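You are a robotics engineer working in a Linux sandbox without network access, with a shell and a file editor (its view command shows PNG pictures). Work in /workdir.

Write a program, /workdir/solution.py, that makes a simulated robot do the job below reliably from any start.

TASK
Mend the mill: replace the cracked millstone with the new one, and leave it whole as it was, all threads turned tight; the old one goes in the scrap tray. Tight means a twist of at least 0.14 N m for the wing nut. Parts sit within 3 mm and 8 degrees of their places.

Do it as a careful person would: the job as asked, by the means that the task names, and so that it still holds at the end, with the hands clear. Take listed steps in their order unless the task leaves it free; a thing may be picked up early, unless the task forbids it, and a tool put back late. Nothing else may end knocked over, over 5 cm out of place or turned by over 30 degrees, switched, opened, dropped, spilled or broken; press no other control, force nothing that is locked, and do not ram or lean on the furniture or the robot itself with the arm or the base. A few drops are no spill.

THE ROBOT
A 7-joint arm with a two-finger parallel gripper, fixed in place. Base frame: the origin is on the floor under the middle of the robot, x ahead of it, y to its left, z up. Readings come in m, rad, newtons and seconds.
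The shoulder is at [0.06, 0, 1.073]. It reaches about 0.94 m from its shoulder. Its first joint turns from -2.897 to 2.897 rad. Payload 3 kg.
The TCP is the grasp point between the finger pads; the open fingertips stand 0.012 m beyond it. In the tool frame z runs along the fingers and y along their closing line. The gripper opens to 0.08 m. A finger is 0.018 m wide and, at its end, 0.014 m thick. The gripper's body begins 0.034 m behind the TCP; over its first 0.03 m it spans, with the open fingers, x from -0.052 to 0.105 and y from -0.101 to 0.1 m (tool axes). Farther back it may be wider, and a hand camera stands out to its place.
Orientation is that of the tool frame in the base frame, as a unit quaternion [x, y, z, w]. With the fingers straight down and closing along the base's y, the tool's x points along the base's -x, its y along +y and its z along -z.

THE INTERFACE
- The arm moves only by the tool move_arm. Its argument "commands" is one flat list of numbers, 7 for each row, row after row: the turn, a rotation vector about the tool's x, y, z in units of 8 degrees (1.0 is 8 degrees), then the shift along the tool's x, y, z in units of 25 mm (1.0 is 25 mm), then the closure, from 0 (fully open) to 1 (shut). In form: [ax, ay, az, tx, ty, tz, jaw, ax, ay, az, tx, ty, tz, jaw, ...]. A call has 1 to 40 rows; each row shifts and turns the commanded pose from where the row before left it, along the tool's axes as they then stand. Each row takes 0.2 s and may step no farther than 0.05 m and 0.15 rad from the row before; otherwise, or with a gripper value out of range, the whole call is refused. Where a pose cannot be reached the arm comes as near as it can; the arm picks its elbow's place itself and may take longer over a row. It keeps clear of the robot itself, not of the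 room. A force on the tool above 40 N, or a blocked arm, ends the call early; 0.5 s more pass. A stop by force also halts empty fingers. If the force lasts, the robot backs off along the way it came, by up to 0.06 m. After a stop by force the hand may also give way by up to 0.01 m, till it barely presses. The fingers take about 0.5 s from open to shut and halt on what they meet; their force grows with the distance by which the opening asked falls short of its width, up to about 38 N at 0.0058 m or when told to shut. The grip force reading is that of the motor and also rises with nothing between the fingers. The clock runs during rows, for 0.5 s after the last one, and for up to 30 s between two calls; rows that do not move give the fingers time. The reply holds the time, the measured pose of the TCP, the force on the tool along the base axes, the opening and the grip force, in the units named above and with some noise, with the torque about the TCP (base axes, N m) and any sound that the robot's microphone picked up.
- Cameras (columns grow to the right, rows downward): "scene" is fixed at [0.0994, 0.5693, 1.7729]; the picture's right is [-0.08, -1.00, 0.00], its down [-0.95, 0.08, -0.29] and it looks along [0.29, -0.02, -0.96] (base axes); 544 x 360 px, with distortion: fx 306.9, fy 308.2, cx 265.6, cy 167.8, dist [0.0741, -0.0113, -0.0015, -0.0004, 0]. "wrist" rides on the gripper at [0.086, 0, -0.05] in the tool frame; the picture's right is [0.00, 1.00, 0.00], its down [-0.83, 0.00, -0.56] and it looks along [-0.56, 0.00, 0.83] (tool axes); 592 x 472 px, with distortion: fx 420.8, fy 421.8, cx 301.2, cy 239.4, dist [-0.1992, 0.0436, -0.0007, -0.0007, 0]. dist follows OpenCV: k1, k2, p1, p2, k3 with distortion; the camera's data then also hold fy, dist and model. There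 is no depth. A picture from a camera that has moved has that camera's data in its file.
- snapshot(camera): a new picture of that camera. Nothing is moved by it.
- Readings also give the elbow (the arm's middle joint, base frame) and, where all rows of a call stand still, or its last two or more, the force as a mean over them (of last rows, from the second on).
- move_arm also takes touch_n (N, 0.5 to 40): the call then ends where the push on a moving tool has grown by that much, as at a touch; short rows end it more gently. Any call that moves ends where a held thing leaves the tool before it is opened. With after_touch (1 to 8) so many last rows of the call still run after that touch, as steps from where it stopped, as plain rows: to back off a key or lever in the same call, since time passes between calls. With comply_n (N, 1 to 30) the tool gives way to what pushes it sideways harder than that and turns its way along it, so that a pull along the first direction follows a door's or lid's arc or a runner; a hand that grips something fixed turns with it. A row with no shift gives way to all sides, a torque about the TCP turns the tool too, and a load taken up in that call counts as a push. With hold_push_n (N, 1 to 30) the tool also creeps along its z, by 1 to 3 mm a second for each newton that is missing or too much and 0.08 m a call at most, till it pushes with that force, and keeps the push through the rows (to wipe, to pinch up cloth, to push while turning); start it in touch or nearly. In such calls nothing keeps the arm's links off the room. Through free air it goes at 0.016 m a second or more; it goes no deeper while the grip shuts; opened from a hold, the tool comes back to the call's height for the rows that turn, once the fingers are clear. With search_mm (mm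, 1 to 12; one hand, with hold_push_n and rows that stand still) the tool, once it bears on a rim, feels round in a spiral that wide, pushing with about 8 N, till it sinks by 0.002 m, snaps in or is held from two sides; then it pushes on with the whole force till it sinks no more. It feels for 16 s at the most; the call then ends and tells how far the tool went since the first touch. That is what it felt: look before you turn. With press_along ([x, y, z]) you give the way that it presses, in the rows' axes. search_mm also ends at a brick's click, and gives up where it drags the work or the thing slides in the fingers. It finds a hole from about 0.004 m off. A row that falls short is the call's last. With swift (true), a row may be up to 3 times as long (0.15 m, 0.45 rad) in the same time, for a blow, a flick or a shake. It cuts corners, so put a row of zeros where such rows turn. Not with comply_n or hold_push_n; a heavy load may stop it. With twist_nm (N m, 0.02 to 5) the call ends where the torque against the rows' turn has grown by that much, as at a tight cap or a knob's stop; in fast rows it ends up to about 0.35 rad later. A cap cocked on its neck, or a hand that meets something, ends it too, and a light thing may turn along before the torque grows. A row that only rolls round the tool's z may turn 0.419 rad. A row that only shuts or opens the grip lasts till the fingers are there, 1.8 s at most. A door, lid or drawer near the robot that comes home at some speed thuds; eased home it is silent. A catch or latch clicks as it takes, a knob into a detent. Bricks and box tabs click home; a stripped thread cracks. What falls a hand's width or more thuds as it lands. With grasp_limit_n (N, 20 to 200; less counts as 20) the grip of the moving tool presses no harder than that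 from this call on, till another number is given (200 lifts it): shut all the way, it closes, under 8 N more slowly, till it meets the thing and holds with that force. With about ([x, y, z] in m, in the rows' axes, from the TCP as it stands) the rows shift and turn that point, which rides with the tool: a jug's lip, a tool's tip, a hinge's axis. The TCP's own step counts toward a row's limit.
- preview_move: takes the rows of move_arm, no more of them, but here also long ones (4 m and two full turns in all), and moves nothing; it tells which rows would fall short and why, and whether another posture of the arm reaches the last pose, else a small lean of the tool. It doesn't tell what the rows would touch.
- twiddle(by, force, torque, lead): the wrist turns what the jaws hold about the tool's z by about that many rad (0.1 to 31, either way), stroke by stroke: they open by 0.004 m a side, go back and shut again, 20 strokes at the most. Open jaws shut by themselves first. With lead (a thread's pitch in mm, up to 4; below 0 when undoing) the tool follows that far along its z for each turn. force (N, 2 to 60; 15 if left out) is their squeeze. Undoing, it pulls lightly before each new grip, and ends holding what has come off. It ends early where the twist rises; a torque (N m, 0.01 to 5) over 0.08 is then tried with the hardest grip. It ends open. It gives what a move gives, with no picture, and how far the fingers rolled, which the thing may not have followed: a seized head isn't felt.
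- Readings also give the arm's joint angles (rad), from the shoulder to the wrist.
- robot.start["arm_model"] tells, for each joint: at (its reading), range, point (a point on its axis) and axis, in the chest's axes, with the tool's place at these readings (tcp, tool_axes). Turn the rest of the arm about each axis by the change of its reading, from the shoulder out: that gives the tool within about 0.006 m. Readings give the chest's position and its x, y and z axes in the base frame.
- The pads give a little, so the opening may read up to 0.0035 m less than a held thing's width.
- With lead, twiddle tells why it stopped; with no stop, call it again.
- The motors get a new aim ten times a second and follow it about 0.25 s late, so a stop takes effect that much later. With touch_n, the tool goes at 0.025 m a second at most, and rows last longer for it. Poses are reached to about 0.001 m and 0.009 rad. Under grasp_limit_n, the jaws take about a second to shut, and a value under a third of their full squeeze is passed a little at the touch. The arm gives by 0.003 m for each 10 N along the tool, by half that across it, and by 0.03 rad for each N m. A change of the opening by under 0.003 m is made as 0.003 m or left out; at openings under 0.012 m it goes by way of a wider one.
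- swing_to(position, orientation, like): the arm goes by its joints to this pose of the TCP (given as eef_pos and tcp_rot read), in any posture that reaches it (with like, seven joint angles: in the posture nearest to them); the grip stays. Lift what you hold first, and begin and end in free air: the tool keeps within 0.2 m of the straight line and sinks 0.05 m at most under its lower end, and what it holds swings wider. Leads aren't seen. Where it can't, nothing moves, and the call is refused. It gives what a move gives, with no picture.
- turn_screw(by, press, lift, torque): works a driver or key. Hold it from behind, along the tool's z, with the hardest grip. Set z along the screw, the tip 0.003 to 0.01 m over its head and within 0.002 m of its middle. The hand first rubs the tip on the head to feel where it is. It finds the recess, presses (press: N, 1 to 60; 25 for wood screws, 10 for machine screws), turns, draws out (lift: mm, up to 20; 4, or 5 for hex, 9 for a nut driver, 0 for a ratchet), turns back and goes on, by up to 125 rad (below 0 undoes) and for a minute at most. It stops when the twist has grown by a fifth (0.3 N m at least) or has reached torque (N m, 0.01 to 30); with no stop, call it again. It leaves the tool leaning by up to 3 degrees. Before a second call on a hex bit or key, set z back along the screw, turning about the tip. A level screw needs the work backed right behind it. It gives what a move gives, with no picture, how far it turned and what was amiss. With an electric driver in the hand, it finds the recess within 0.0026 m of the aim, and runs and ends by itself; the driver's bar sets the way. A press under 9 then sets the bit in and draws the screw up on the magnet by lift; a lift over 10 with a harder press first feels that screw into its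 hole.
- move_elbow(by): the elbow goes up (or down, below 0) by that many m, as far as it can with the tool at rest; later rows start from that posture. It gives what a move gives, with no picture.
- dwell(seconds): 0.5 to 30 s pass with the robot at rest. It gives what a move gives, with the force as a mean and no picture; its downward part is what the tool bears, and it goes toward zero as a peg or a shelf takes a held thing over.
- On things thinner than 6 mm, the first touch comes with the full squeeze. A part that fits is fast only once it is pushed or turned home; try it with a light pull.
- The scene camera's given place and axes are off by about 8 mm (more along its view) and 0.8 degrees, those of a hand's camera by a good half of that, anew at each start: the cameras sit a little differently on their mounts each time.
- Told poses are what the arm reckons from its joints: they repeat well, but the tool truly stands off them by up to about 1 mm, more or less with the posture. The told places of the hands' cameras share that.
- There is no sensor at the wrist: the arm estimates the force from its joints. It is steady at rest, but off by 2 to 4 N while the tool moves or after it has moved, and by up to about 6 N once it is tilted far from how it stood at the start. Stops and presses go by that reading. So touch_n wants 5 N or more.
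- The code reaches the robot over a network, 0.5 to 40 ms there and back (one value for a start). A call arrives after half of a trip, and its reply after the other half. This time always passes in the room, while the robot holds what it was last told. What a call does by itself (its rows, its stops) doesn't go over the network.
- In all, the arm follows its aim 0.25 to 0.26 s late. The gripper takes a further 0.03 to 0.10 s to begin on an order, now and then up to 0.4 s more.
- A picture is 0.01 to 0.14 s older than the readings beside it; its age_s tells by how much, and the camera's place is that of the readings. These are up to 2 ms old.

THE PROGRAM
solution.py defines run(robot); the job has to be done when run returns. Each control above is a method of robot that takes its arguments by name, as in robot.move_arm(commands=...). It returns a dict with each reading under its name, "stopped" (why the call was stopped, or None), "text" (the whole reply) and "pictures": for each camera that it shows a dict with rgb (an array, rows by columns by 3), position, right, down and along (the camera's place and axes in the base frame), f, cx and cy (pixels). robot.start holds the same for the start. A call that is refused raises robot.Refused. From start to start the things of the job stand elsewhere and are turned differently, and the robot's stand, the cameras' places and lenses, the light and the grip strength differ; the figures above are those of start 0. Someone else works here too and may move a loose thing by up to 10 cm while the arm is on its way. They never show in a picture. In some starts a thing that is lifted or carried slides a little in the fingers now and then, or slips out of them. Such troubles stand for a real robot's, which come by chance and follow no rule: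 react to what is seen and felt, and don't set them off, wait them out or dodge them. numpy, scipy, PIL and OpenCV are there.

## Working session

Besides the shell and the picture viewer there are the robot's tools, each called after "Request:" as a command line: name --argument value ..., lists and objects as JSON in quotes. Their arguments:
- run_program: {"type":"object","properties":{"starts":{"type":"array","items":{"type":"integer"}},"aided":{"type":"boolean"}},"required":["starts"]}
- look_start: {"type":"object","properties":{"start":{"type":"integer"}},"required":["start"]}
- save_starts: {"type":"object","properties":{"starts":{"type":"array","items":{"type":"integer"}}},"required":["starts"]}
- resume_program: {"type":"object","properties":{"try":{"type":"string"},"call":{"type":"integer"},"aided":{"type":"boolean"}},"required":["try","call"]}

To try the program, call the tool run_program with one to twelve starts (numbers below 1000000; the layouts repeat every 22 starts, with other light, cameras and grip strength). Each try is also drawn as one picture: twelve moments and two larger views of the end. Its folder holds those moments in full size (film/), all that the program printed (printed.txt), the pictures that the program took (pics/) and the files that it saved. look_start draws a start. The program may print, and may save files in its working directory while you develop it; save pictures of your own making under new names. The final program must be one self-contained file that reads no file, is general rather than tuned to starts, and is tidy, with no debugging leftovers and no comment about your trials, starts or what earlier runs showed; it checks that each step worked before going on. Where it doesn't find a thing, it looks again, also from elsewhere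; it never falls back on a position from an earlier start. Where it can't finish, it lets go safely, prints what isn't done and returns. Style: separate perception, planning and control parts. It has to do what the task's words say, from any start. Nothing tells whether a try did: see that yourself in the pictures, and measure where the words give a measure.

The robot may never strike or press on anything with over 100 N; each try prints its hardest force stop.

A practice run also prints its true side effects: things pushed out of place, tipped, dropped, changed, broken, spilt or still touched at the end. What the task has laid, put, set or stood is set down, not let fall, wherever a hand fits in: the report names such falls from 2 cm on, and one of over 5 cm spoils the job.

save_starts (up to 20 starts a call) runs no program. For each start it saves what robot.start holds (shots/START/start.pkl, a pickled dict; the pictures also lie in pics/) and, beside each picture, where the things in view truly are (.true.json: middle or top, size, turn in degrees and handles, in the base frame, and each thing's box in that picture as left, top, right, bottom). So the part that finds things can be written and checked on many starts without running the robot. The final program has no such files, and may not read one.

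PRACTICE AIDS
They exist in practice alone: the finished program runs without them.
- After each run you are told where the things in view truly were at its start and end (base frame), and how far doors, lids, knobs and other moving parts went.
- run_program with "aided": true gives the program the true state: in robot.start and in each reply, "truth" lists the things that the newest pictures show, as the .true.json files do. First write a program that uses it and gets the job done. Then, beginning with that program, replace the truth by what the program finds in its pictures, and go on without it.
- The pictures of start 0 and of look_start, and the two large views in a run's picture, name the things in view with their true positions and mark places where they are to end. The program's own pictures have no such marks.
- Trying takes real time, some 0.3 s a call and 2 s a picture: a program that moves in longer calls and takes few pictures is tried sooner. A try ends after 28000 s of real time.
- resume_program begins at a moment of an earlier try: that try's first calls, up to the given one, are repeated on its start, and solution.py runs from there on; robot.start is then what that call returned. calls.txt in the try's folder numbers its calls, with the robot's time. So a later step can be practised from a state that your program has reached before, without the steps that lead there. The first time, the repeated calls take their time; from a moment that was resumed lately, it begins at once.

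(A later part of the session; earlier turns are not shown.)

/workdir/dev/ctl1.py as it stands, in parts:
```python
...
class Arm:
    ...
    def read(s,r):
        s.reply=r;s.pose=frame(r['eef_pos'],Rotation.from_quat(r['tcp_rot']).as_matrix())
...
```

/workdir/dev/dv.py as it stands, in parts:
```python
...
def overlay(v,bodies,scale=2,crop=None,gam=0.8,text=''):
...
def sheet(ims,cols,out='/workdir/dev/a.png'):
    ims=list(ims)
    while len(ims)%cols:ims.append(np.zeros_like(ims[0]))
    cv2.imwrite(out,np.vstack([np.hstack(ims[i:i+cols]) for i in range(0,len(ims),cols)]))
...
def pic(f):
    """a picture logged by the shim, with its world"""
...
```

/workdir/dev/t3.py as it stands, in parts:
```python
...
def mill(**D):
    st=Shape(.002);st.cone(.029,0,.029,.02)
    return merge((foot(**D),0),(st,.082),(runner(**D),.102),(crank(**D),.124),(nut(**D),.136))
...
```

```bash
cd /workdir && ls runs/036_start1 | head -50; sed -n '/c205 /,/c260 /p' runs/036_start1/log.txt | cut -c1-220 | head -100
```

```text
000.pkl
001.pkl
002.pkl
003.pkl
004.pkl
005.pkl
006.pkl
007.pkl
008.pkl
009.pkl
010.pkl
011.pkl
012.pkl
013.pkl
014.pkl
015.pkl
016.pkl
017.pkl
018.pkl
019.pkl
020.pkl
021.pkl
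022.pkl
023.pkl
024.pkl
025.pkl
026.pkl
027.pkl
028.pkl
calls.txt
film
film.png
log.txt
pics
printed.txt
solution.py
c205 t300.5 swing p[583.4 473.1 989.9] g58.3 F[-2, 2, 0] Mz-0.05 [0.38, 0.42, 0.38, 1.88, -0.51, 0.48, -2.56]  
c206 t301.6 move_3 p[583.2 473.0 929.6] g58.3 F[0, 2, -2] Mz0.04 q3 0.31 q7 -2.47  
c207 t302.7 move_3 p[583.7 472.9 878.4] g58.3 F[-1, 2, -1] Mz-0.05 q3 0.24 q7 -2.39  
c208 pic 019
      SEE wing nut q0.00 [583.6 472.8 756.2] yaw[33.6] tilt[0.1] ERR [-1.3 2.8 -1.6] yaw [0.6] truetilt 0  REJECTED
c209 t304.6 move_6 p[582.8 472.6 990.1] g58.3 F[0, 2, -1] Mz-0.16 q3 0.41 q7 -2.55  
c210 t306.4 swing p[615.0 304.4 1072.3] g58.3 F[0, 0, -1] Mz-0.14 [0.3, 0.14, 0.24, 1.97, -0.28, 0.79, -1.74]  
c211 t308.3 swing p[573.1 154.9 1143.8] g58.3 F[-1, 2, -1] Mz-0.01 [0.2, -0.13, 0.13, 2.05, -0.13, 1.13, -0.88]  
c212 t310.2 swing p[476.9 50.5 1200.2] g58.3 F[-1, 2, 0] Mz0.04 [0.09, -0.4, 0.02, 2.14, 0.01, 1.47, -0.0]  
c213 pic 020
      SEE wing nut q0.97 [579.9 490.8 740.2] yaw[129.0] tilt[0.0] ERR [-5.1 20.8 -17.6] yaw [-84.0] truetilt 0  
c214 t312.8 swing p[594.8 241.2 1134.9] g58.3 F[-2, 0, 0] Mz0.01 [0.38, 0.16, 0.12, 1.69, -0.22, 1.42, -0.55]  
c215 t314.4 swing p[579.9 491.1 990.0] g58.3 F[0, 0, -1] Mz0.13 [0.85, 0.7, 0.02, 1.25, -0.43, 1.36, -1.1]  
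c216 t315.5 move_3 p[580.2 491.0 930.2] g58.3 F[-2, 2, 0] Mz0.14 q3 0.02 q7 -1.06  
c217 t316.9 move_3 p[583.0 492.8 885.1] g58.3 F[-2, 2, 4] Mz0.08 q3 0.01 q7 -1.00 stopped in row 3: the force on the tool passed its limit at 44 N (the readings are from after the stop); the commanded pose is now the mea
##### take off the wing nut: the hand did not get where it should: stopped in row 3: the force on the tool passed its limit at 44 N (the readings are from after the stop); the commanded pose is now the measured one
c218 t318.4 move_5 p[583.8 493.4 988.9] g58.3 F[0, 2, -2] Mz-0.06 q3 0.03 q7 -1.08  
c219 t319.9 swing p[580.1 490.4 1040.1] g58.3 F[0, 1, -1] Mz-0.10 [0.81, 0.5, 0.03, 1.49, -0.39, 1.09, -1.67]  
c220 pic 021
      SEE wing nut q0.90 [582.7 472.8 756.0] yaw[33.3] tilt[0.0] ERR [-2.3 2.8 -1.8] yaw [0.3] truetilt 0  
c221 t322.9 swing p[582.6 472.9 990.4] g58.3 F[-2, 2, 1] Mz-0.05 [0.35, 0.43, 0.41, 1.88, -0.54, 0.49, -2.54]  
c222 t324.0 move_3 p[582.0 472.4 929.7] g58.3 F[0, 2, -1] Mz-0.12 q3 0.34 q7 -2.44  
c223 t325.1 move_3 p[583.1 473.0 878.6] g58.3 F[0, 1, 2] Mz0.05 q3 0.26 q7 -2.37  
c224 pic 022
      SEE wing nut q0.00 [582.7 472.8 756.0] yaw[33.3] tilt[0.0] ERR [-2.3 2.8 -1.8] yaw [0.3] truetilt 0  REJECTED
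c225 t327.0 move_6 p[582.6 473.3 990.4] g58.3 F[-1, 0, -2] Mz-0.15 q3 0.43 q7 -2.53  
c226 t328.8 swing p[598.0 464.5 994.3] g58.3 F[0, 0, -2] Mz0.00 [0.5, 0.43, 0.24, 1.8, -0.28, 0.6, -1.76]  
c227 t330.6 swing p[603.1 461.5 999.6] g58.3 F[0, 2, -1] Mz-0.04 [0.59, 0.45, 0.13, 1.71, -0.08, 0.74, -0.94]  
c228 t332.5 swing p[601.5 464.2 1008.3] g58.3 F[-1, 2, -1] Mz-0.09 [0.6, 0.47, 0.1, 1.63, 0.06, 0.87, -0.08]  
c229 t334.3 swing p[593.0 475.1 1020.9] g58.3 F[-1, 2, -2] Mz-0.06 [0.64, 0.49, 0.06, 1.54, 0.21, 1.0, 0.76]  
c230 t336.2 swing p[580.0 490.8 1040.0] g58.3 F[-3, 1, 0] Mz-0.26 [0.69, 0.52, -0.02, 1.45, 0.39, 1.14, 1.6]  
c231 pic 023
      SEE wing nut q0.92 [583.3 472.2 755.9] yaw[33.1] tilt[0.1] ERR [-1.7 2.2 -1.9] yaw [0.1] truetilt 0  
c232 t339.5 swing p[594.9 471.7 1019.7] g58.3 F[-1, 0, 0] Mz-0.04 [0.62, 0.5, 0.07, 1.53, 0.2, 1.01, 0.77]  
c233 t341.3 swing p[603.2 460.2 1005.4] g58.3 F[0, 1, 1] Mz-0.06 [0.54, 0.48, 0.17, 1.62, 0.01, 0.88, -0.06]  
c234 t343.2 swing p[605.9 457.1 995.9] g58.3 F[2, 2, -1] Mz0.12 [0.48, 0.46, 0.24, 1.71, -0.16, 0.74, -0.89]  
c235 t345.0 swing p[599.8 461.2 991.6] g58.3 F[-1, 2, 0] Mz0.00 [0.4, 0.45, 0.34, 1.79, -0.35, 0.62, -1.72]  
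c236 t346.8 swing p[583.1 471.9 989.7] g58.3 F[0, 1, 0] Mz-0.09 [0.33, 0.43, 0.44, 1.88, -0.55, 0.49, -2.54]  
c237 t348.0 move_3 p[583.2 472.5 929.8] g58.3 F[-1, 0, -1] Mz-0.05 q3 0.36 q7 -2.44  
c238 t349.1 move_3 p[583.3 472.5 878.4] g58.3 F[0, 1, 0] Mz-0.07 q3 0.26 q7 -2.37  
c239 pic 024
      SEE wing nut q0.00 [583.3 472.2 755.9] yaw[33.1] tilt[0.1] ERR [-1.7 2.2 -1.9] yaw [0.1] truetilt 0  REJECTED
c240 t350.9 move_6 p[582.9 472.5 990.3] g58.3 F[-1, 1, -2] Mz-0.17 q3 0.43 q7 -2.54  
c241 t352.7 swing p[538.7 414.4 1071.5] g58.3 F[0, 3, 0] Mz-0.13 [0.55, 0.14, 0.2, 1.97, -0.28, 0.8, -1.75]  
c242 t354.6 swing p[464.1 351.5 1143.2] g58.3 F[-1, 2, -1] Mz-0.02 [0.66, -0.13, 0.09, 2.06, -0.14, 1.13, -0.87]  
c243 t356.5 swing p[364.9 288.6 1199.4] g58.3 F[-1, 1, -3] Mz0.01 [0.73, -0.4, 0.02, 2.14, 0.01, 1.47, -0.01]  
c244 pic 025
      SEE wing nut q0.90 [583.3 472.9 756.2] yaw[35.5] tilt[0.2] ERR [-1.6 2.9 -1.6] yaw [2.5] truetilt 0  
c245 t359.5 swing p[466.6 349.0 1141.1] g58.3 F[0, 2, 0] Mz0.03 [0.63, -0.12, 0.13, 2.05, -0.17, 1.15, -0.86]  
c246 t361.4 swing p[541.6 411.7 1067.2] g58.3 F[-1, 2, 0] Mz0.07 [0.48, 0.15, 0.28, 1.96, -0.35, 0.82, -1.71]  
c247 t363.2 swing p[583.4 473.0 990.2] g58.3 F[-1, 1, 1] Mz-0.04 [0.37, 0.42, 0.39, 1.88, -0.5, 0.48, -2.57]  
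c248 t364.4 move_3 p[583.1 473.0 930.3] g58.3 F[-1, 1, -1] Mz-0.09 q3 0.32 q7 -2.48  
c249 t365.5 move_3 p[583.3 473.4 878.1] g58.3 F[-1, 1, -2] Mz0.00 q3 0.25 q7 -2.40  
c250 pic 026
      SEE wing nut q0.00 [583.3 472.9 756.2] yaw[35.5] tilt[0.2] ERR [-1.6 2.9 -1.6] yaw [2.5] truetilt 0  REJECTED
c251 t367.4 move_6 p[582.6 473.4 989.5] g58.3 F[-2, 2, -1] Mz-0.21 q3 0.41 q7 -2.56  
c252 t369.3 swing p[612.2 310.3 1072.2] g58.3 F[0, 1, 0] Mz-0.13 [0.3, 0.14, 0.25, 1.96, -0.28, 0.81, -1.74]  
c253 t371.2 swing p[569.8 163.9 1143.7] g58.3 F[0, 1, 0] Mz0.03 [0.2, -0.13, 0.15, 2.05, -0.13, 1.13, -0.88]  
c254 t373.1 swing p[475.1 60.6 1200.2] g58.3 F[-1, 1, 1] Mz0.05 [0.11, -0.4, 0.03, 2.14, 0.01, 1.47, -0.01]  
c255 pic 027
      SEE wing nut q0.88 [591.8 485.2 740.2] yaw[23.0] tilt[0.0] ERR [6.8 15.2 -17.6] yaw [-10.0] truetilt 0  
c256 t376.0 swing p[592.6 248.5 1133.9] g58.3 F[0, 0, 0] Mz0.00 [0.3, 0.12, 0.16, 1.75, -0.06, 1.32, -0.64]  
c257 t377.7 swing p[591.2 485.3 989.7] g58.3 F[0, 1, 0] Mz-0.04 [0.74, 0.62, 0.02, 1.37, -0.11, 1.17, -1.29]  
c258 t378.9 move_3 p[591.6 485.6 929.6] g58.3 F[0, 1, 1] Mz-0.01 q3 0.03 q7 -1.28  
c259 t380.0 move_3 p[592.0 485.3 862.0] g58.3 F[1, 0, 0] Mz-0.01 q3 0.03 q7 -1.26  
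c260 pic 028
```

```bash
cd /workdir && for s in 0 3 9; do echo == $s; grep -n -E '#####|=====|RESCUE|force|REJECT' runs/036_start$s/log.txt | cut -c1-200; done
```

```text
== 0
1:===== find the mill, the new stone and the tray
27:===== take off the wing nut
152:##### DROP wing nut [ 102. -130.  250.]
154:##### take off the wing nut: the wing nut slipped out of the fingers
164:      RESCUE w39 lean -33 -> [-33.0 0.1]
192:===== take off the crank
221:===== take off the runner
242:##### take off the runner: the runner slipped out of the fingers
253:===== put the cracked stone in the scrap tray
273:##### DROP cracked stone [170.  12. 251.]
275:##### put the cracked stone in the scrap tray: the cracked stone slipped out of the fingers
287:      SEE cracked stone q0.00 [219.5 303.0 755.4] yaw[-64.4] tilt[42.5] ERR [-514.3 -164.8 -5.2] yaw [-4.4] truetilt 64  REJECTED
301:      RESCUE w58 lean 9 -> [52.0 23.2]
358:===== fit the new stone
389:===== fit the runner
418:===== fit the crank
437:##### DROP crank [ 80. -50. 251.]
439:##### fit the crank: the crank slipped out of the fingers
450:      SEE crank q0.38 [551.7 449.5 753.8] yaw[88.5] tilt[83.1] ERR [-30.0 12.6 3.9] yaw [-0.5] truetilt 91  REJECTED
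463:      RESCUE w22 lean -22 -> [52.0 16.9]
486:##### fit the crank: the crank slipped out of the fingers
528:===== screw on the wing nut
782:===== turn the crank to where it stood
804:===== turn the wing nut tight
880:===== draw the hand back
884:##### The mill is mended.
== 3
1:===== find the mill, the new stone and the tray
28:===== take off the wing nut
156:##### DROP wing nut [ -53. -151.  250.]
158:##### take off the wing nut: the wing nut slipped out of the fingers
169:===== take off the crank
196:===== take off the runner
218:c198 t292.3 move_21{'touch_n': 10} p[389.7 318.3 756.8] g56.9 F[-1, 1, 0] Mz-0.11 q3 0.07 q7 0.41 stopped in row 21: the force on the tool changed by as much as was asked; the commanded pose now l
219:c199 t293.4 move_1{'touch_n': 10} p[389.8 318.2 756.8] g56.9 F[-1, 1, -1] Mz-0.13 q3 0.07 q7 0.41 stopped in row 1: the force on the tool changed by as much as was asked; the commanded pose now li
225:===== put the cracked stone in the scrap tray
252:===== fit the new stone
253:      RESCUE w58 lean -33 -> [52.0 95.0]
267:c236 t354.0 move_3{'touch_n': 10} p[228.1 507.7 755.3] g79.4 F[1, -2, 4] Mz0.07 q3 0.03 q7 -2.69 stopped in row 3: the force on the tool changed by as much as was asked; the commanded pose now lie
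268:c237 t354.9 move_3{'touch_n': 10} p[228.8 508.3 755.5] g79.2 F[1, -2, 4] Mz0.04 q3 0.03 q7 -2.69 stopped in row 2: the force on the tool changed by as much as was asked; the commanded pose now lie
269:##### fit the new stone: something keeps the fingers off the new stone
296:##### DROP new stone [-204.   53.  249.]
298:##### fit the new stone: the new stone slipped out of the fingers
338:===== fit the runner
367:===== fit the crank
399:===== screw on the wing nut
400:      RESCUE w39 lean -22 -> [52.0 15.3]
435:      SEE wing nut q0.03 [322.7 394.7 740.0] yaw[44.5] tilt[0.0] ERR [57.6 64.7 0.2] yaw [1.5] truetilt 0  REJECTED
436:##### screw on the wing nut: the wing nut is not where it was
705:===== turn the crank to where it stood
724:===== turn the wing nut tight
808:===== draw the hand back
812:##### The mill is mended.
== 9
1:===== find the mill, the new stone and the tray
27:===== take off the wing nut
162:##### DROP wing nut [ 137. -118.  249.]
164:##### take off the wing nut: the wing nut slipped out of the fingers
175:      RESCUE w17 lean 41 -> [41.4 0.1]
202:===== take off the crank
221:      SEE crank q0.22 [545.0 218.6 824.9] yaw[-21.5] tilt[5.9] ERR [-18.3 7.5 1.6] yaw [0.5] truetilt 6 slip [-3.3 -1.4 -5.8] [-0.3 5.9 -0.5] REJECTED
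228:===== take off the runner
250:c224 t335.6 move_21{'touch_n': 10} p[462.5 174.0 754.5] g56.6 F[-2, 1, 2] Mz0.19 q3 0.05 q7 0.38 stopped in row 21: the force on the tool changed by as much as was asked; the commanded pose now li
256:===== put the cracked stone in the scrap tray
283:===== fit the new stone
300:##### DROP new stone [ -3.  -0. 330.]
302:##### fit the new stone: the new stone slipped out of the fingers
308:      SEE new stone q0.16 [574.7 -14.8 842.9] yaw[10.5] tilt[0.0] ERR [3.7 -150.8 102.9] yaw [3.5] truetilt 180  REJECTED
317:      RESCUE w58 lean -22 -> [52.0 105.3]
330:c285 t441.3 move_3{'touch_n': 10} p[569.8 135.1 754.6] g79.8 F[-4, 1, 1] Mz-0.30 q3 -0.12 q7 -2.16 stopped in row 3: the force on the tool changed by as much as was asked; the commanded pose now l
331:c286 t442.3 move_2{'touch_n': 10} p[568.9 135.3 755.3] g79.8 F[-2, 1, -1] Mz-0.22 q3 -0.13 q7 -2.15 stopped in row 2: the force on the tool changed by as much as was asked; the commanded pose now 
376:c323 t500.1 move_31{'touch_n': 10} p[576.0 -18.2 843.0] g57.0 F[-2, -1, 2] Mz0.21 q3 -0.02 q7 -0.45 stopped in row 22: the force on the tool changed by as much as was asked; the commanded pose now
389:===== fit the runner
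418:===== fit the crank
435:##### fit the crank: the crank slipped out of the fingers
449:      RESCUE w22 lean 52 -> [-33.0 10.8]
470:##### DROP crank [-132.  208.  251.]
472:##### fit the crank: the crank slipped out of the fingers
481:      SEE crank q0.00 [474.6 19.5 739.7] yaw[-50.0] tilt[0.0] ERR [62.2 -472.3 10.7] yaw [-117.0] truetilt 91  REJECTED
486:      SEE crank q0.00 [474.6 19.5 739.7] yaw[-50.0] tilt[0.0] ERR [62.2 -472.3 10.7] yaw [-117.0] truetilt 91  REJECTED
497:      RESCUE w22 lean 52 -> [-33.0 3.0]
509:      SEE crank q0.48 [443.9 411.6 752.6] yaw[67.4] tilt[88.1] ERR [-1.4 -0.9 1.8] yaw [0.4] truetilt 91  REJECTED
510:##### fit the crank: the crank is not where it was
521:      RESCUE w22 lean 52 -> [-33.0 10.2]
582:===== screw on the wing nut
606:c502 t893.6 move_15{'touch_n': 10} p[576.0 -17.4 899.1] g16.9 F[0, -1, 2] Mz0.09 q3 0.48 q7 -2.18 stopped in row 15: the force on the tool changed by as much as was asked; the commanded pose now l
834:===== turn the crank to where it stood
856:===== turn the wing nut tight
937:===== draw the hand back
941:##### The mill is mended.
```

```bash
cd /workdir && cat dev/u2.py dev/u3.py; cat > dev/g1.py <<'E'
exec(open('/workdir/dev/dv.py').read())
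r='/workdir/runs/036_start1/%03d.pkl'
ims=[]
for i in (19,20,21,27):
    v=pic(r%i);w=v.world
    ims.append(overlay(v,[(w.nut.shape,w.nut.pose),(w.mill.shape,w.mill.pose)],1.3))
sheet(ims,2)
E
OMP_NUM_THREADS=1 python dev/g1.py
```

```text
exec(open('/workdir/dev/dv.py').read())
ims=[]
for f in sys.argv[1:]:
    v=pic(f);ims.append(overlay(v,[],scale=1))
sheet(ims,min(3,len(ims)))
exec(open('/workdir/dev/dv.py').read())
# u3.py x0 y0 size pkls...: crops
x0,y0,n=map(int,sys.argv[1:4]);ims=[]
for f in sys.argv[4:]:
    v=pic(f);im=(255*(v.d['rgb'][y0:y0+n,x0:x0+n,::-1]/255.)**0.8).astype(np.uint8);im=cv2.resize(im,(480,480),interpolation=cv2.INTER_CUBIC);cv2.putText(im,f[-22:],(3,14),0,0.45,(0,255,255),1);ims.append(im)
sheet(ims,min(3,len(ims)))
```

View /workdir/dev/a.png

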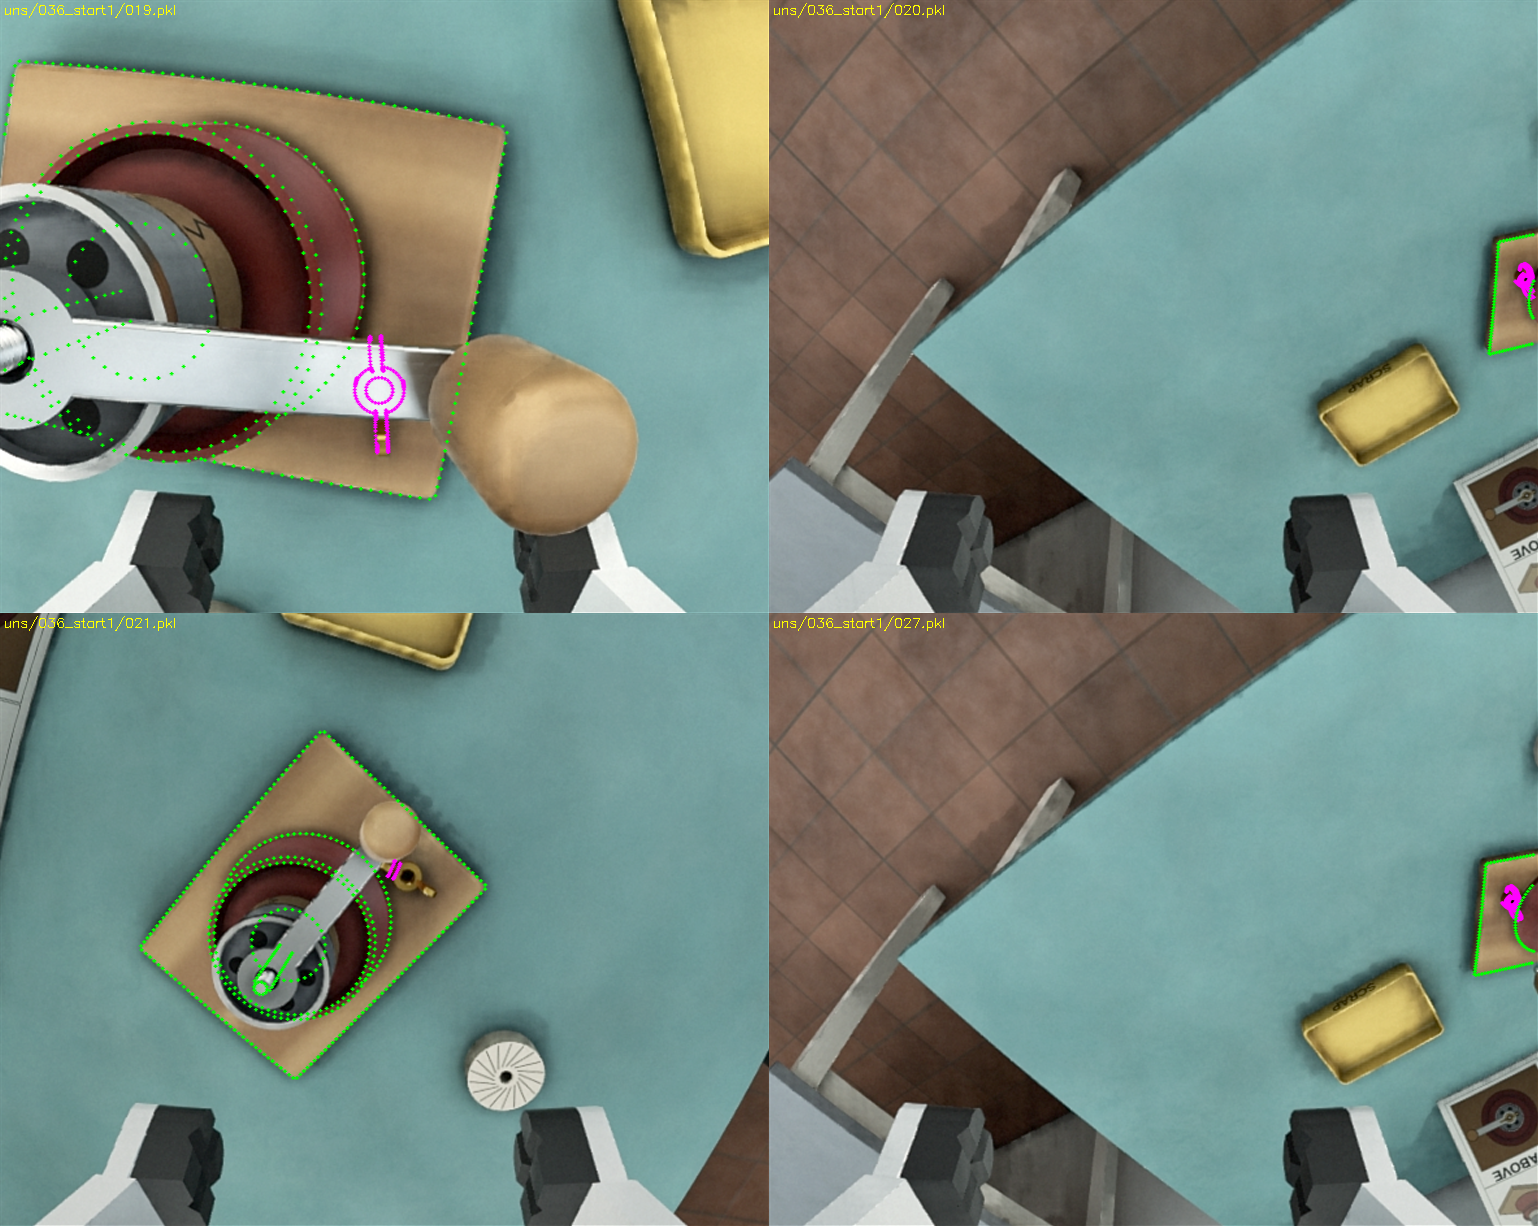

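```bash
cd /workdir && sed -n '156,168p;252,337p;399,450p' runs/036_start3/log.txt | cut -c1-190
```

```text
##### DROP wing nut [ -53. -151.  250.]
c149 t212.4 move_1 p[499.2 345.1 990.2] g60.0 F[0, -1, -1] Mz0.12 q3 0.65 q7 -2.33  
##### take off the wing nut: the wing nut slipped out of the fingers
c150 t214.3 swing p[499.2 345.2 1039.5] g60.0 F[0, 0, 1] Mz0.09 [0.62, 0.03, 0.13, 2.15, -0.43, 0.91, -1.58]  
c151 pic 010
      SEE wing nut q0.91 [490.2 193.2 748.6] yaw[-33.6] tilt[89.6] ERR [-0.5 1.0 -0.3] yaw [0.4] truetilt 90  
c152 t217.8 swing p[491.9 287.1 1015.4] g60.0 F[0, 1, 0] Mz0.16 [0.53, -0.04, 0.07, 2.29, -0.07, 0.85, -0.58]  
c153 t219.9 swing p[486.5 235.4 1000.2] g60.0 F[-1, 0, 0] Mz0.00 [0.43, -0.11, 0.03, 2.41, 0.28, 0.8, 0.42]  
c154 t221.9 swing p[483.8 182.8 990.4] g60.0 F[-1, -1, 1] Mz0.05 [0.3, -0.18, 0.0, 2.54, 0.64, 0.75, 1.42]  
c155 t223.1 move_3 p[483.7 182.2 929.8] g60.0 F[-1, 0, 1] Mz-0.06 q3 0.01 q7 1.27  
c156 t224.2 move_3 p[483.3 183.5 859.1] g60.0 F[-2, 0, 0] Mz0.00 q3 0.04 q7 1.06  
c157 pic 011
      SEE wing nut q0.83 [490.2 192.5 748.3] yaw[-33.5] tilt[89.7] ERR [-0.5 0.3 -0.6] yaw [0.5] truetilt 90  
===== fit the new stone
      RESCUE w58 lean -33 -> [52.0 95.0]
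c225 t335.7 move_7 p[678.4 342.1 990.4] g67.7 F[-1, 0, 0] Mz-0.13 q3 0.03 q7 1.50  
c226 t337.7 swing p[571.3 429.7 989.9] g67.7 F[-1, -1, 0] Mz-0.08 [0.49, 0.41, 0.1, 1.78, 0.64, 0.96, 0.54]  
c227 t339.7 swing p[455.0 484.7 989.9] g67.7 F[0, 0, 0] Mz-0.03 [0.7, 0.35, 0.06, 1.84, 0.58, 1.09, -0.45]  
c228 t341.8 swing p[338.1 508.9 990.1] g67.7 F[-1, 0, 0] Mz0.09 [0.86, 0.3, 0.07, 1.9, 0.51, 1.21, -1.42]  
c229 t343.8 swing p[228.3 505.7 990.3] g67.7 F[0, 0, 0] Mz-0.02 [1.1, 0.24, -0.0, 1.96, 0.46, 1.34, -2.42]  
c230 t345.7 move_7 p[228.8 505.3 834.9] g67.7 F[-1, 0, 1] Mz-0.04 q3 0.01 q7 -2.56  
c231 t346.6 move_1 p[228.6 504.9 834.4] g79.7 F[-1, 0, 1] Mz-0.03 q3 0.01 q7 -2.56  
c232 pic 024
      SEE new stone q0.99 [226.1 505.4 760.2] yaw[19.3] tilt[179.8] ERR [0.0 0.4 0.2] yaw [4.3] truetilt 0  
c233 t348.1 move_2 p[228.3 506.2 833.6] g79.7 F[0, -1, 1] Mz0.12 q3 0.02 q7 -2.63  
c234 t352.6 move_20{'touch_n': 10} p[228.0 506.0 755.2] g79.7 F[-1, 0, 6] Mz0.07 q3 0.03 q7 -2.68  
c235 pic 025
      SEE new stone q0.64 [225.4 514.7 759.6] yaw[21.5] tilt[179.8] ERR [-0.6 9.7 -0.4] yaw [6.5] truetilt 0  
c236 t354.0 move_3{'touch_n': 10} p[228.1 507.7 755.3] g79.4 F[1, -2, 4] Mz0.07 q3 0.03 q7 -2.69 stopped in row 3: the force on the tool changed by as much as was asked; the commanded pose n
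c237 t354.9 move_3{'touch_n': 10} p[228.8 508.3 755.5] g79.2 F[1, -2, 4] Mz0.04 q3 0.03 q7 -2.69 stopped in row 2: the force on the tool changed by as much as was asked; the commanded pose n
##### fit the new stone: something keeps the fingers off the new stone
c238 t357.7 move_11 p[226.8 509.6 987.4] g79.7 F[0, 0, 0] Mz0.10 q3 0.05 q7 -2.52  
c239 t359.7 swing p[225.4 515.0 1040.6] g79.7 F[-1, -1, -1] Mz-0.01 [1.28, -0.02, 0.07, 2.22, -0.43, 0.9, -1.57]  
c240 pic 026
      SEE new stone q0.98 [225.8 505.4 741.9] yaw[14.9] tilt[0.3] ERR [-0.2 0.4 1.9] yaw [-0.1] truetilt 0  
c241 t362.1 swing p[234.2 510.9 1012.6] g79.7 F[1, 0, 0] Mz0.13 [1.25, 0.13, 0.07, 2.04, -0.28, 1.16, -0.9]  
c242 t363.7 swing p[226.0 505.3 990.0] g79.7 F[0, 0, 2] Mz0.11 [1.26, 0.29, 0.04, 1.86, -0.12, 1.42, -0.22]  
c243 t364.9 move_3 p[226.0 505.4 929.8] g79.7 F[0, -1, 0] Mz0.07 q3 0.05 q7 -0.21  
c244 t366.0 move_3 p[225.5 505.4 863.7] g79.7 F[-1, -2, 1] Mz0.17 q3 0.05 q7 -0.19  
c245 pic 027
      SEE new stone q0.99 [226.0 505.4 741.2] yaw[15.2] tilt[0.4] ERR [-0.0 0.3 1.2] yaw [0.2] truetilt 0  
c246 t368.5 move_6 p[226.1 505.7 989.8] g79.7 F[0, 0, -1] Mz0.13 q3 0.08 q7 -0.22  
c247 t370.2 swing p[226.4 505.5 990.2] g79.7 F[0, 0, 0] Mz0.08 [1.38, 0.15, 0.1, 2.17, -0.88, 1.17, -0.9]  
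c248 t372.1 move_7 p[225.7 505.1 837.7] g79.7 F[-1, 0, 1] Mz0.10 q3 0.03 q7 -0.64  
c249 t372.8 move_1 p[225.8 504.7 837.4] g79.7 F[0, -1, 1] Mz0.11 q3 0.03 q7 -0.64  
c250 pic 028
      SEE new stone q0.99 [226.0 505.5 741.2] yaw[15.2] tilt[0.3] ERR [-0.0 0.5 1.2] yaw [0.2] truetilt 0  
c251 t374.0 move_1 p[225.8 504.7 837.5] g79.7 F[0, -1, 1] Mz0.12 q3 0.03 q7 -0.64  
c252 t378.5 move_20{'touch_n': 10} p[226.1 505.6 758.0] g79.7 F[0, 0, 1] Mz0.13 q3 -0.02 q7 -0.53  
c253 pic 029
      SEE new stone q0.98 [225.9 505.6 740.2] yaw[15.2] tilt[0.1] ERR [-0.1 0.6 0.2] yaw [0.2] truetilt 0  
c254 t379.8 move_1{'touch_n': 10} p[225.8 505.4 757.2] g79.7 F[0, 0, 1] Mz0.07 q3 -0.02 q7 -0.53  
c255 t380.5 move_1{'touch_n': 10} p[226.1 505.8 756.0] g79.7 F[1, 0, 1] Mz0.11 q3 -0.01 q7 -0.54  
c256 t381.9 move_1 p[226.3 505.7 755.8] g58.1 F[0, 0, 1] Mz0.08 q3 -0.01 q7 -0.54  
c257 t384.9 move_11 p[226.9 506.7 989.4] g58.1 F[0, 0, 0] Mz0.08 q3 0.08 q7 -0.92  
c258 t388.2 move_14 p[289.6 489.5 989.6] g79.9 F[0, -1, 0] Mz0.13 q3 -0.07 q7 -0.28  thud
c259 t389.3 move_1 p[290.1 489.0 989.6] g0.0 F[0, -1, 0] Mz0.07 q3 -0.07 q7 -0.28  
##### DROP new stone [-204.   53.  249.]
c260 t390.4 move_1 p[290.1 489.0 989.6] g79.7 F[0, -1, 0] Mz0.08 q3 -0.07 q7 -0.28  
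##### fit the new stone: the new stone slipped out of the fingers
c261 t392.1 swing p[294.6 492.9 1014.2] g79.7 F[0, 0, 0] Mz0.20 [1.23, 0.11, -0.01, 2.08, -0.35, 1.08, -0.92]  
c262 t393.6 swing p[291.3 496.1 1039.6] g79.7 F[0, 0, 1] Mz0.06 [1.2, -0.0, 0.02, 2.19, -0.44, 0.91, -1.58]  
c263 pic 030
      SEE new stone q0.93 [303.0 534.9 741.8] yaw[13.2] tilt[0.5] ERR [0.1 -0.2 1.8] yaw [0.2] truetilt 0  
c264 t396.5 swing p[303.3 534.8 989.7] g79.7 F[0, -1, 1] Mz0.32 [1.24, 0.36, 0.0, 1.77, -0.33, 1.32, -0.71]  
c265 t397.6 move_3 p[303.2 534.8 930.2] g79.7 F[-1, 0, 1] Mz0.06 q3 0.01 q7 -0.68  
c266 t398.7 move_3 p[302.8 534.6 864.2] g79.7 F[0, -1, 1] Mz0.11 q3 -0.02 q7 -0.64  
c267 pic 031
      SEE new stone q0.99 [303.1 535.0 741.2] yaw[-6.2] tilt[0.4] ERR [0.1 -0.1 1.2] yaw [0.8] truetilt 0  
c268 t400.9 move_6 p[302.7 534.4 989.8] g79.7 F[0, 1, 0] Mz0.11 q3 0.01 q7 -0.72  
c269 t402.8 swing p[302.9 534.9 990.1] g79.7 F[0, 1, -1] Mz0.17 [1.24, 0.13, 0.01, 2.24, -1.22, 0.69, -1.18]  
c270 t404.8 move_7 p[303.8 535.4 837.3] g79.7 F[-2, 0, 1] Mz-0.04 q3 -0.05 q7 -0.77  
c271 t405.5 move_1 p[303.6 535.3 837.4] g79.7 F[-2, 0, 1] Mz-0.04 q3 -0.05 q7 -0.77  
c272 pic 032
      SEE new stone q0.99 [302.8 535.4 741.3] yaw[-6.3] tilt[0.3] ERR [-0.2 0.4 1.3] yaw [0.7] truetilt 0  
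c273 t406.7 move_1 p[302.8 535.9 837.2] g79.7 F[-1, 0, 1] Mz-0.01 q3 -0.05 q7 -0.78  
c274 t411.2 move_20{'touch_n': 10} p[303.2 535.9 758.0] g79.7 F[0, 0, 0] Mz-0.02 q3 -0.05 q7 -0.60  
c275 pic 033
      SEE new stone q0.98 [302.6 535.4 740.0] yaw[-6.2] tilt[0.1] ERR [-0.4 0.4 -0.0] yaw [0.8] truetilt 0  
c276 t412.6 move_1{'touch_n': 10} p[302.5 536.7 757.3] g79.7 F[0, -1, 0] Mz0.02 q3 -0.05 q7 -0.60  
c277 t413.3 move_1{'touch_n': 10} p[302.7 535.3 755.5] g79.7 F[-1, -1, 1] Mz-0.03 q3 -0.05 q7 -0.61  
c278 t414.7 move_1 p[302.6 535.3 755.5] g57.6 F[0, -1, 0] Mz-0.01 q3 -0.05 q7 -0.61  
c279 t417.5 move_11 p[303.6 534.8 988.3] g57.6 F[-1, 0, -1] Mz0.05 q3 0.04 q7 -1.19  
c280 t419.7 swing p[381.3 495.9 990.3] g57.6 F[-1, 0, 0] Mz0.06 [1.08, 0.19, -0.01, 2.07, -0.46, 0.85, -0.43]  
c281 t421.6 swing p[428.2 486.2 990.5] g57.6 F[0, 0, -1] Mz0.10 [0.88, 0.28, 0.0, 1.92, 0.22, 0.97, 0.41]  
c282 t423.6 swing p[499.4 505.4 989.7] g57.6 F[-2, 0, -1] Mz-0.15 [0.7, 0.42, -0.0, 1.81, 0.96, 1.0, 1.18]  
c283 t424.7 move_3 p[500.1 505.4 918.0] g57.6 F[0, 0, -1] Mz-0.02 q3 0.02 q7 1.06  
c284 pic 034
      SEE new stone q0.98 [499.5 506.2 902.8] yaw[99.2] tilt[0.5] ERR [-0.6 1.1 -0.2] yaw [0.2] truetilt 0 slip [1.3 -0.2 0.2] [-0.0 0.5 -0.0] 
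      SEE mill q0.83 [499.2 505.1 740.2] yaw[19.0] tilt[0.0] ERR [-0.8 0.1 0.2] yaw [0.0] truetilt 0  
c285 t426.7 move_3{'touch_n': 10} p[499.4 504.2 909.0] g57.6 F[0, 0, -1] Mz0.05 q3 0.02 q7 1.06  
c286 t427.4 move_1{'touch_n': 10} p[499.4 504.2 909.0] g57.6 F[0, 0, -1] Mz0.03 q3 0.02 q7 1.06  
c287 t434.1 move_31{'touch_n': 10} p[500.6 504.7 837.4] g57.6 F[-1, -1, 2] Mz0.17 q3 0.06 q7 0.96  
c288 pic 035
      SEE new stone q0.98 [500.1 505.1 822.2] yaw[99.2] tilt[0.2] ERR [-0.9 1.1 0.2] yaw [0.2] truetilt 0 slip [1.1 -0.2 -0.1] [-0.0 0.6 -0.0] 
c289 t436.4 move_1 p[500.6 504.7 837.4] g79.7 F[0, 0, -1] Mz0.16 q3 0.06 q7 0.96  
c290 t437.8 move_4 p[500.9 504.1 916.8] g79.7 F[0, 0, 0] Mz-0.03 q3 0.04 q7 1.08  
c291 pic 036
      SEE new stone q0.99 [499.8 505.1 823.9] yaw[99.1] tilt[0.2] ERR [-1.2 1.1 1.9] yaw [0.1] truetilt 0  
===== screw on the wing nut
      RESCUE w39 lean -22 -> [52.0 15.3]
c338 t507.4 move_4 p[539.9 526.1 989.9] g36.0 F[-1, -1, 0] Mz0.02 q3 0.04 q7 0.40  
c339 t509.1 swing p[553.0 351.4 1018.1] g36.0 F[-1, 0, 0] Mz0.00 [0.74, 0.14, -0.14, 2.08, 0.13, 0.74, -0.24]  
c340 t510.8 swing p[480.0 176.9 989.9] g36.0 F[0, -1, 1] Mz0.04 [0.76, -0.28, -0.39, 2.7, 0.32, 0.4, -0.9]  
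c341 t512.7 move_7 p[480.4 178.7 834.2] g36.0 F[-2, -1, 0] Mz0.06 q3 -0.44 q7 -1.91  
c342 t513.6 move_1 p[480.4 178.6 834.3] g58.1 F[-2, 0, 0] Mz0.05 q3 -0.44 q7 -1.91  
c343 pic 047
      SEE wing nut q0.71 [490.3 193.1 748.3] yaw[-33.7] tilt[89.8] ERR [-0.5 1.0 -0.6] yaw [0.3] truetilt 90  
c344 t514.9 move_1 p[480.4 178.6 834.3] g58.1 F[-2, 0, 0] Mz0.04 q3 -0.44 q7 -1.91  
c345 t519.4 move_20{'touch_n': 10} p[481.3 178.7 755.0] g58.1 F[0, 0, -1] Mz-0.04 q3 -0.43 q7 -2.24  
c346 pic 048
      SEE wing nut q0.75 [491.1 193.5 748.2] yaw[-34.3] tilt[90.0] ERR [0.2 1.4 -0.8] yaw [-0.3] truetilt 90  
c347 t520.6 move_1{'touch_n': 10} p[481.4 180.1 755.3] g58.1 F[-1, 0, -1] Mz-0.06 q3 -0.43 q7 -2.24  
c348 t521.3 move_1{'touch_n': 10} p[481.4 178.7 755.4] g58.3 F[0, 2, 3] Mz-0.23 q3 -0.43 q7 -2.27  
c349 t522.7 move_1 p[480.3 177.6 755.2] g38.9 F[-2, 0, 6] Mz-0.11 q3 -0.43 q7 -2.26  
c350 pic 049
      SEE wing nut q0.77 [491.5 193.4 748.1] yaw[-35.2] tilt[90.7] ERR [0.4 1.5 -1.0] yaw [-0.2] truetilt 90 slip [-1.0 -0.2 1.0] [1.0 -0.5 0.7] 
c351 t526.6 move_11 p[478.8 176.1 989.4] g38.9 F[0, 0, -1] Mz0.07 q3 -0.37 q7 -0.89  
c352 t528.2 swing p[374.6 306.6 989.9] g38.9 F[-1, -1, 0] Mz0.10 [1.04, -0.18, -0.21, 2.49, -0.32, 0.91, -0.83]  
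c353 t529.7 swing p[313.2 393.0 990.0] g38.9 F[0, 0, 0] Mz0.21 [1.22, 0.03, 0.08, 2.34, -0.93, 1.26, -0.78]  
c354 t531.4 move_6 p[313.4 392.9 842.3] g38.9 F[1, 0, 1] Mz0.04 q3 0.02 q7 -0.51  
c355 pic 050
      SEE wing nut q0.92 [314.4 392.9 822.1] yaw[40.7] tilt[14.9] ERR [-1.0 1.2 -1.1] yaw [-0.3] truetilt 15 slip [-1.3 -0.6 -0.0] [1.0 0.4 0.7] 
c356 t532.8 move_1 p[313.2 392.8 841.6] g38.9 F[1, -1, 1] Mz0.03 q3 0.02 q7 -0.51  
c357 t537.5 move_21{'touch_n': 10} p[312.9 393.4 761.2] g38.9 F[-1, 0, 6] Mz0.04 q3 0.01 q7 -0.38  
c358 t538.9 move_1 p[312.8 393.3 761.2] g57.8 F[0, 0, 2] Mz0.08 q3 0.01 q7 -0.38  
c359 t540.2 move_4 p[312.2 393.0 840.6] g57.8 F[0, -1, 1] Mz0.22 q3 0.04 q7 -0.51  
c360 pic 051
      SEE wing nut q0.80 [313.5 394.0 739.9] yaw[40.2] tilt[0.0] ERR [-0.5 1.0 0.1] yaw [0.2] truetilt 0  
c361 t542.6 move_7 p[311.3 392.3 989.9] g57.8 F[1, -1, 1] Mz0.26 q3 0.09 q7 -0.78  
c362 t544.0 swing p[294.4 380.0 990.7] g57.8 F[-1, -1, 1] Mz0.16 [0.92, -0.09, 0.23, 2.38, -0.4, 1.09, -0.3]  
c363 t545.5 swing p[313.3 393.8 989.6] g57.8 F[-1, -1, 1] Mz0.24 [0.6, -0.14, 0.4, 2.44, 0.07, 0.83, 0.25]  
c364 t547.4 move_7 p[313.8 394.3 835.3] g57.8 F[0, 0, 0] Mz0.17 q3 0.35 q7 0.45  
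c365 t548.6 move_1 p[313.9 394.0 836.0] g60.7 F[-1, 0, 0] Mz0.19 q3 0.35 q7 0.45  
c366 pic 052
      SEE wing nut q0.03 [322.7 394.7 740.0] yaw[44.5] tilt[0.0] ERR [57.6 64.7 0.2] yaw [1.5] truetilt 0  REJECTED
##### screw on the wing nut: the wing nut is not where it was
c367 t551.1 move_7 p[313.9 393.6 990.2] g60.7 F[0, 0, 0] Mz0.03 q3 0.41 q7 0.24  
c368 t553.0 swing p[312.4 392.4 1013.6] g60.7 F[-1, 0, -1] Mz0.04 [0.84, -0.18, 0.21, 2.44, -0.18, 0.85, -0.66]  
c369 t555.0 swing p[313.5 393.9 1039.8] g60.7 F[0, 0, 0] Mz0.05 [1.05, -0.23, 0.04, 2.45, -0.42, 0.88, -1.56]  
c370 pic 053
      SEE wing nut q0.87 [264.1 330.9 739.9] yaw[43.2] tilt[0.2] ERR [-0.9 0.9 0.1] yaw [0.2] truetilt 0  
c371 t557.7 swing p[297.9 357.8 1008.4] g60.7 F[-1, 0, 0] Mz0.21 [0.97, -0.17, 0.09, 2.41, -0.21, 1.1, -0.8]  
c372 t559.5 swing p[264.3 331.3 990.2] g60.7 F[1, -1, 1] Mz0.06 [0.9, -0.11, 0.12, 2.37, -0.0, 1.31, -0.03]  
c373 t560.6 move_3 p[264.0 331.1 930.1] g60.7 F[1, 0, 1] Mz0.09 q3 0.13 q7 -0.02  
c374 t561.7 move_3 p[264.6 331.5 861.8] g60.7 F[0, 0, 0] Mz0.12 q3 0.03 q7 -0.01  
c375 pic 054
      SEE wing nut q0.78 [264.3 330.5 739.8] yaw[43.9] tilt[0.2] ERR [-0.7 0.6 -0.0] yaw [0.9] truetilt 0  
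c376 t580.8 move_6 p[264.6 331.9 989.5] g60.7 F[1, -2, 1] Mz0.10 q3 0.05 q7 -0.02  
c377 t582.7 swing p[264.2 330.8 990.2] g60.7 F[-1, -1, 0] Mz0.13 [0.26, -0.5, 0.78, 2.67, 0.44, 0.9, -0.09]  
c378 t584.6 move_7 p[264.4 330.9 835.8] g60.7 F[0, -2, 0] Mz0.09 q3 0.93 q7 0.48  
```

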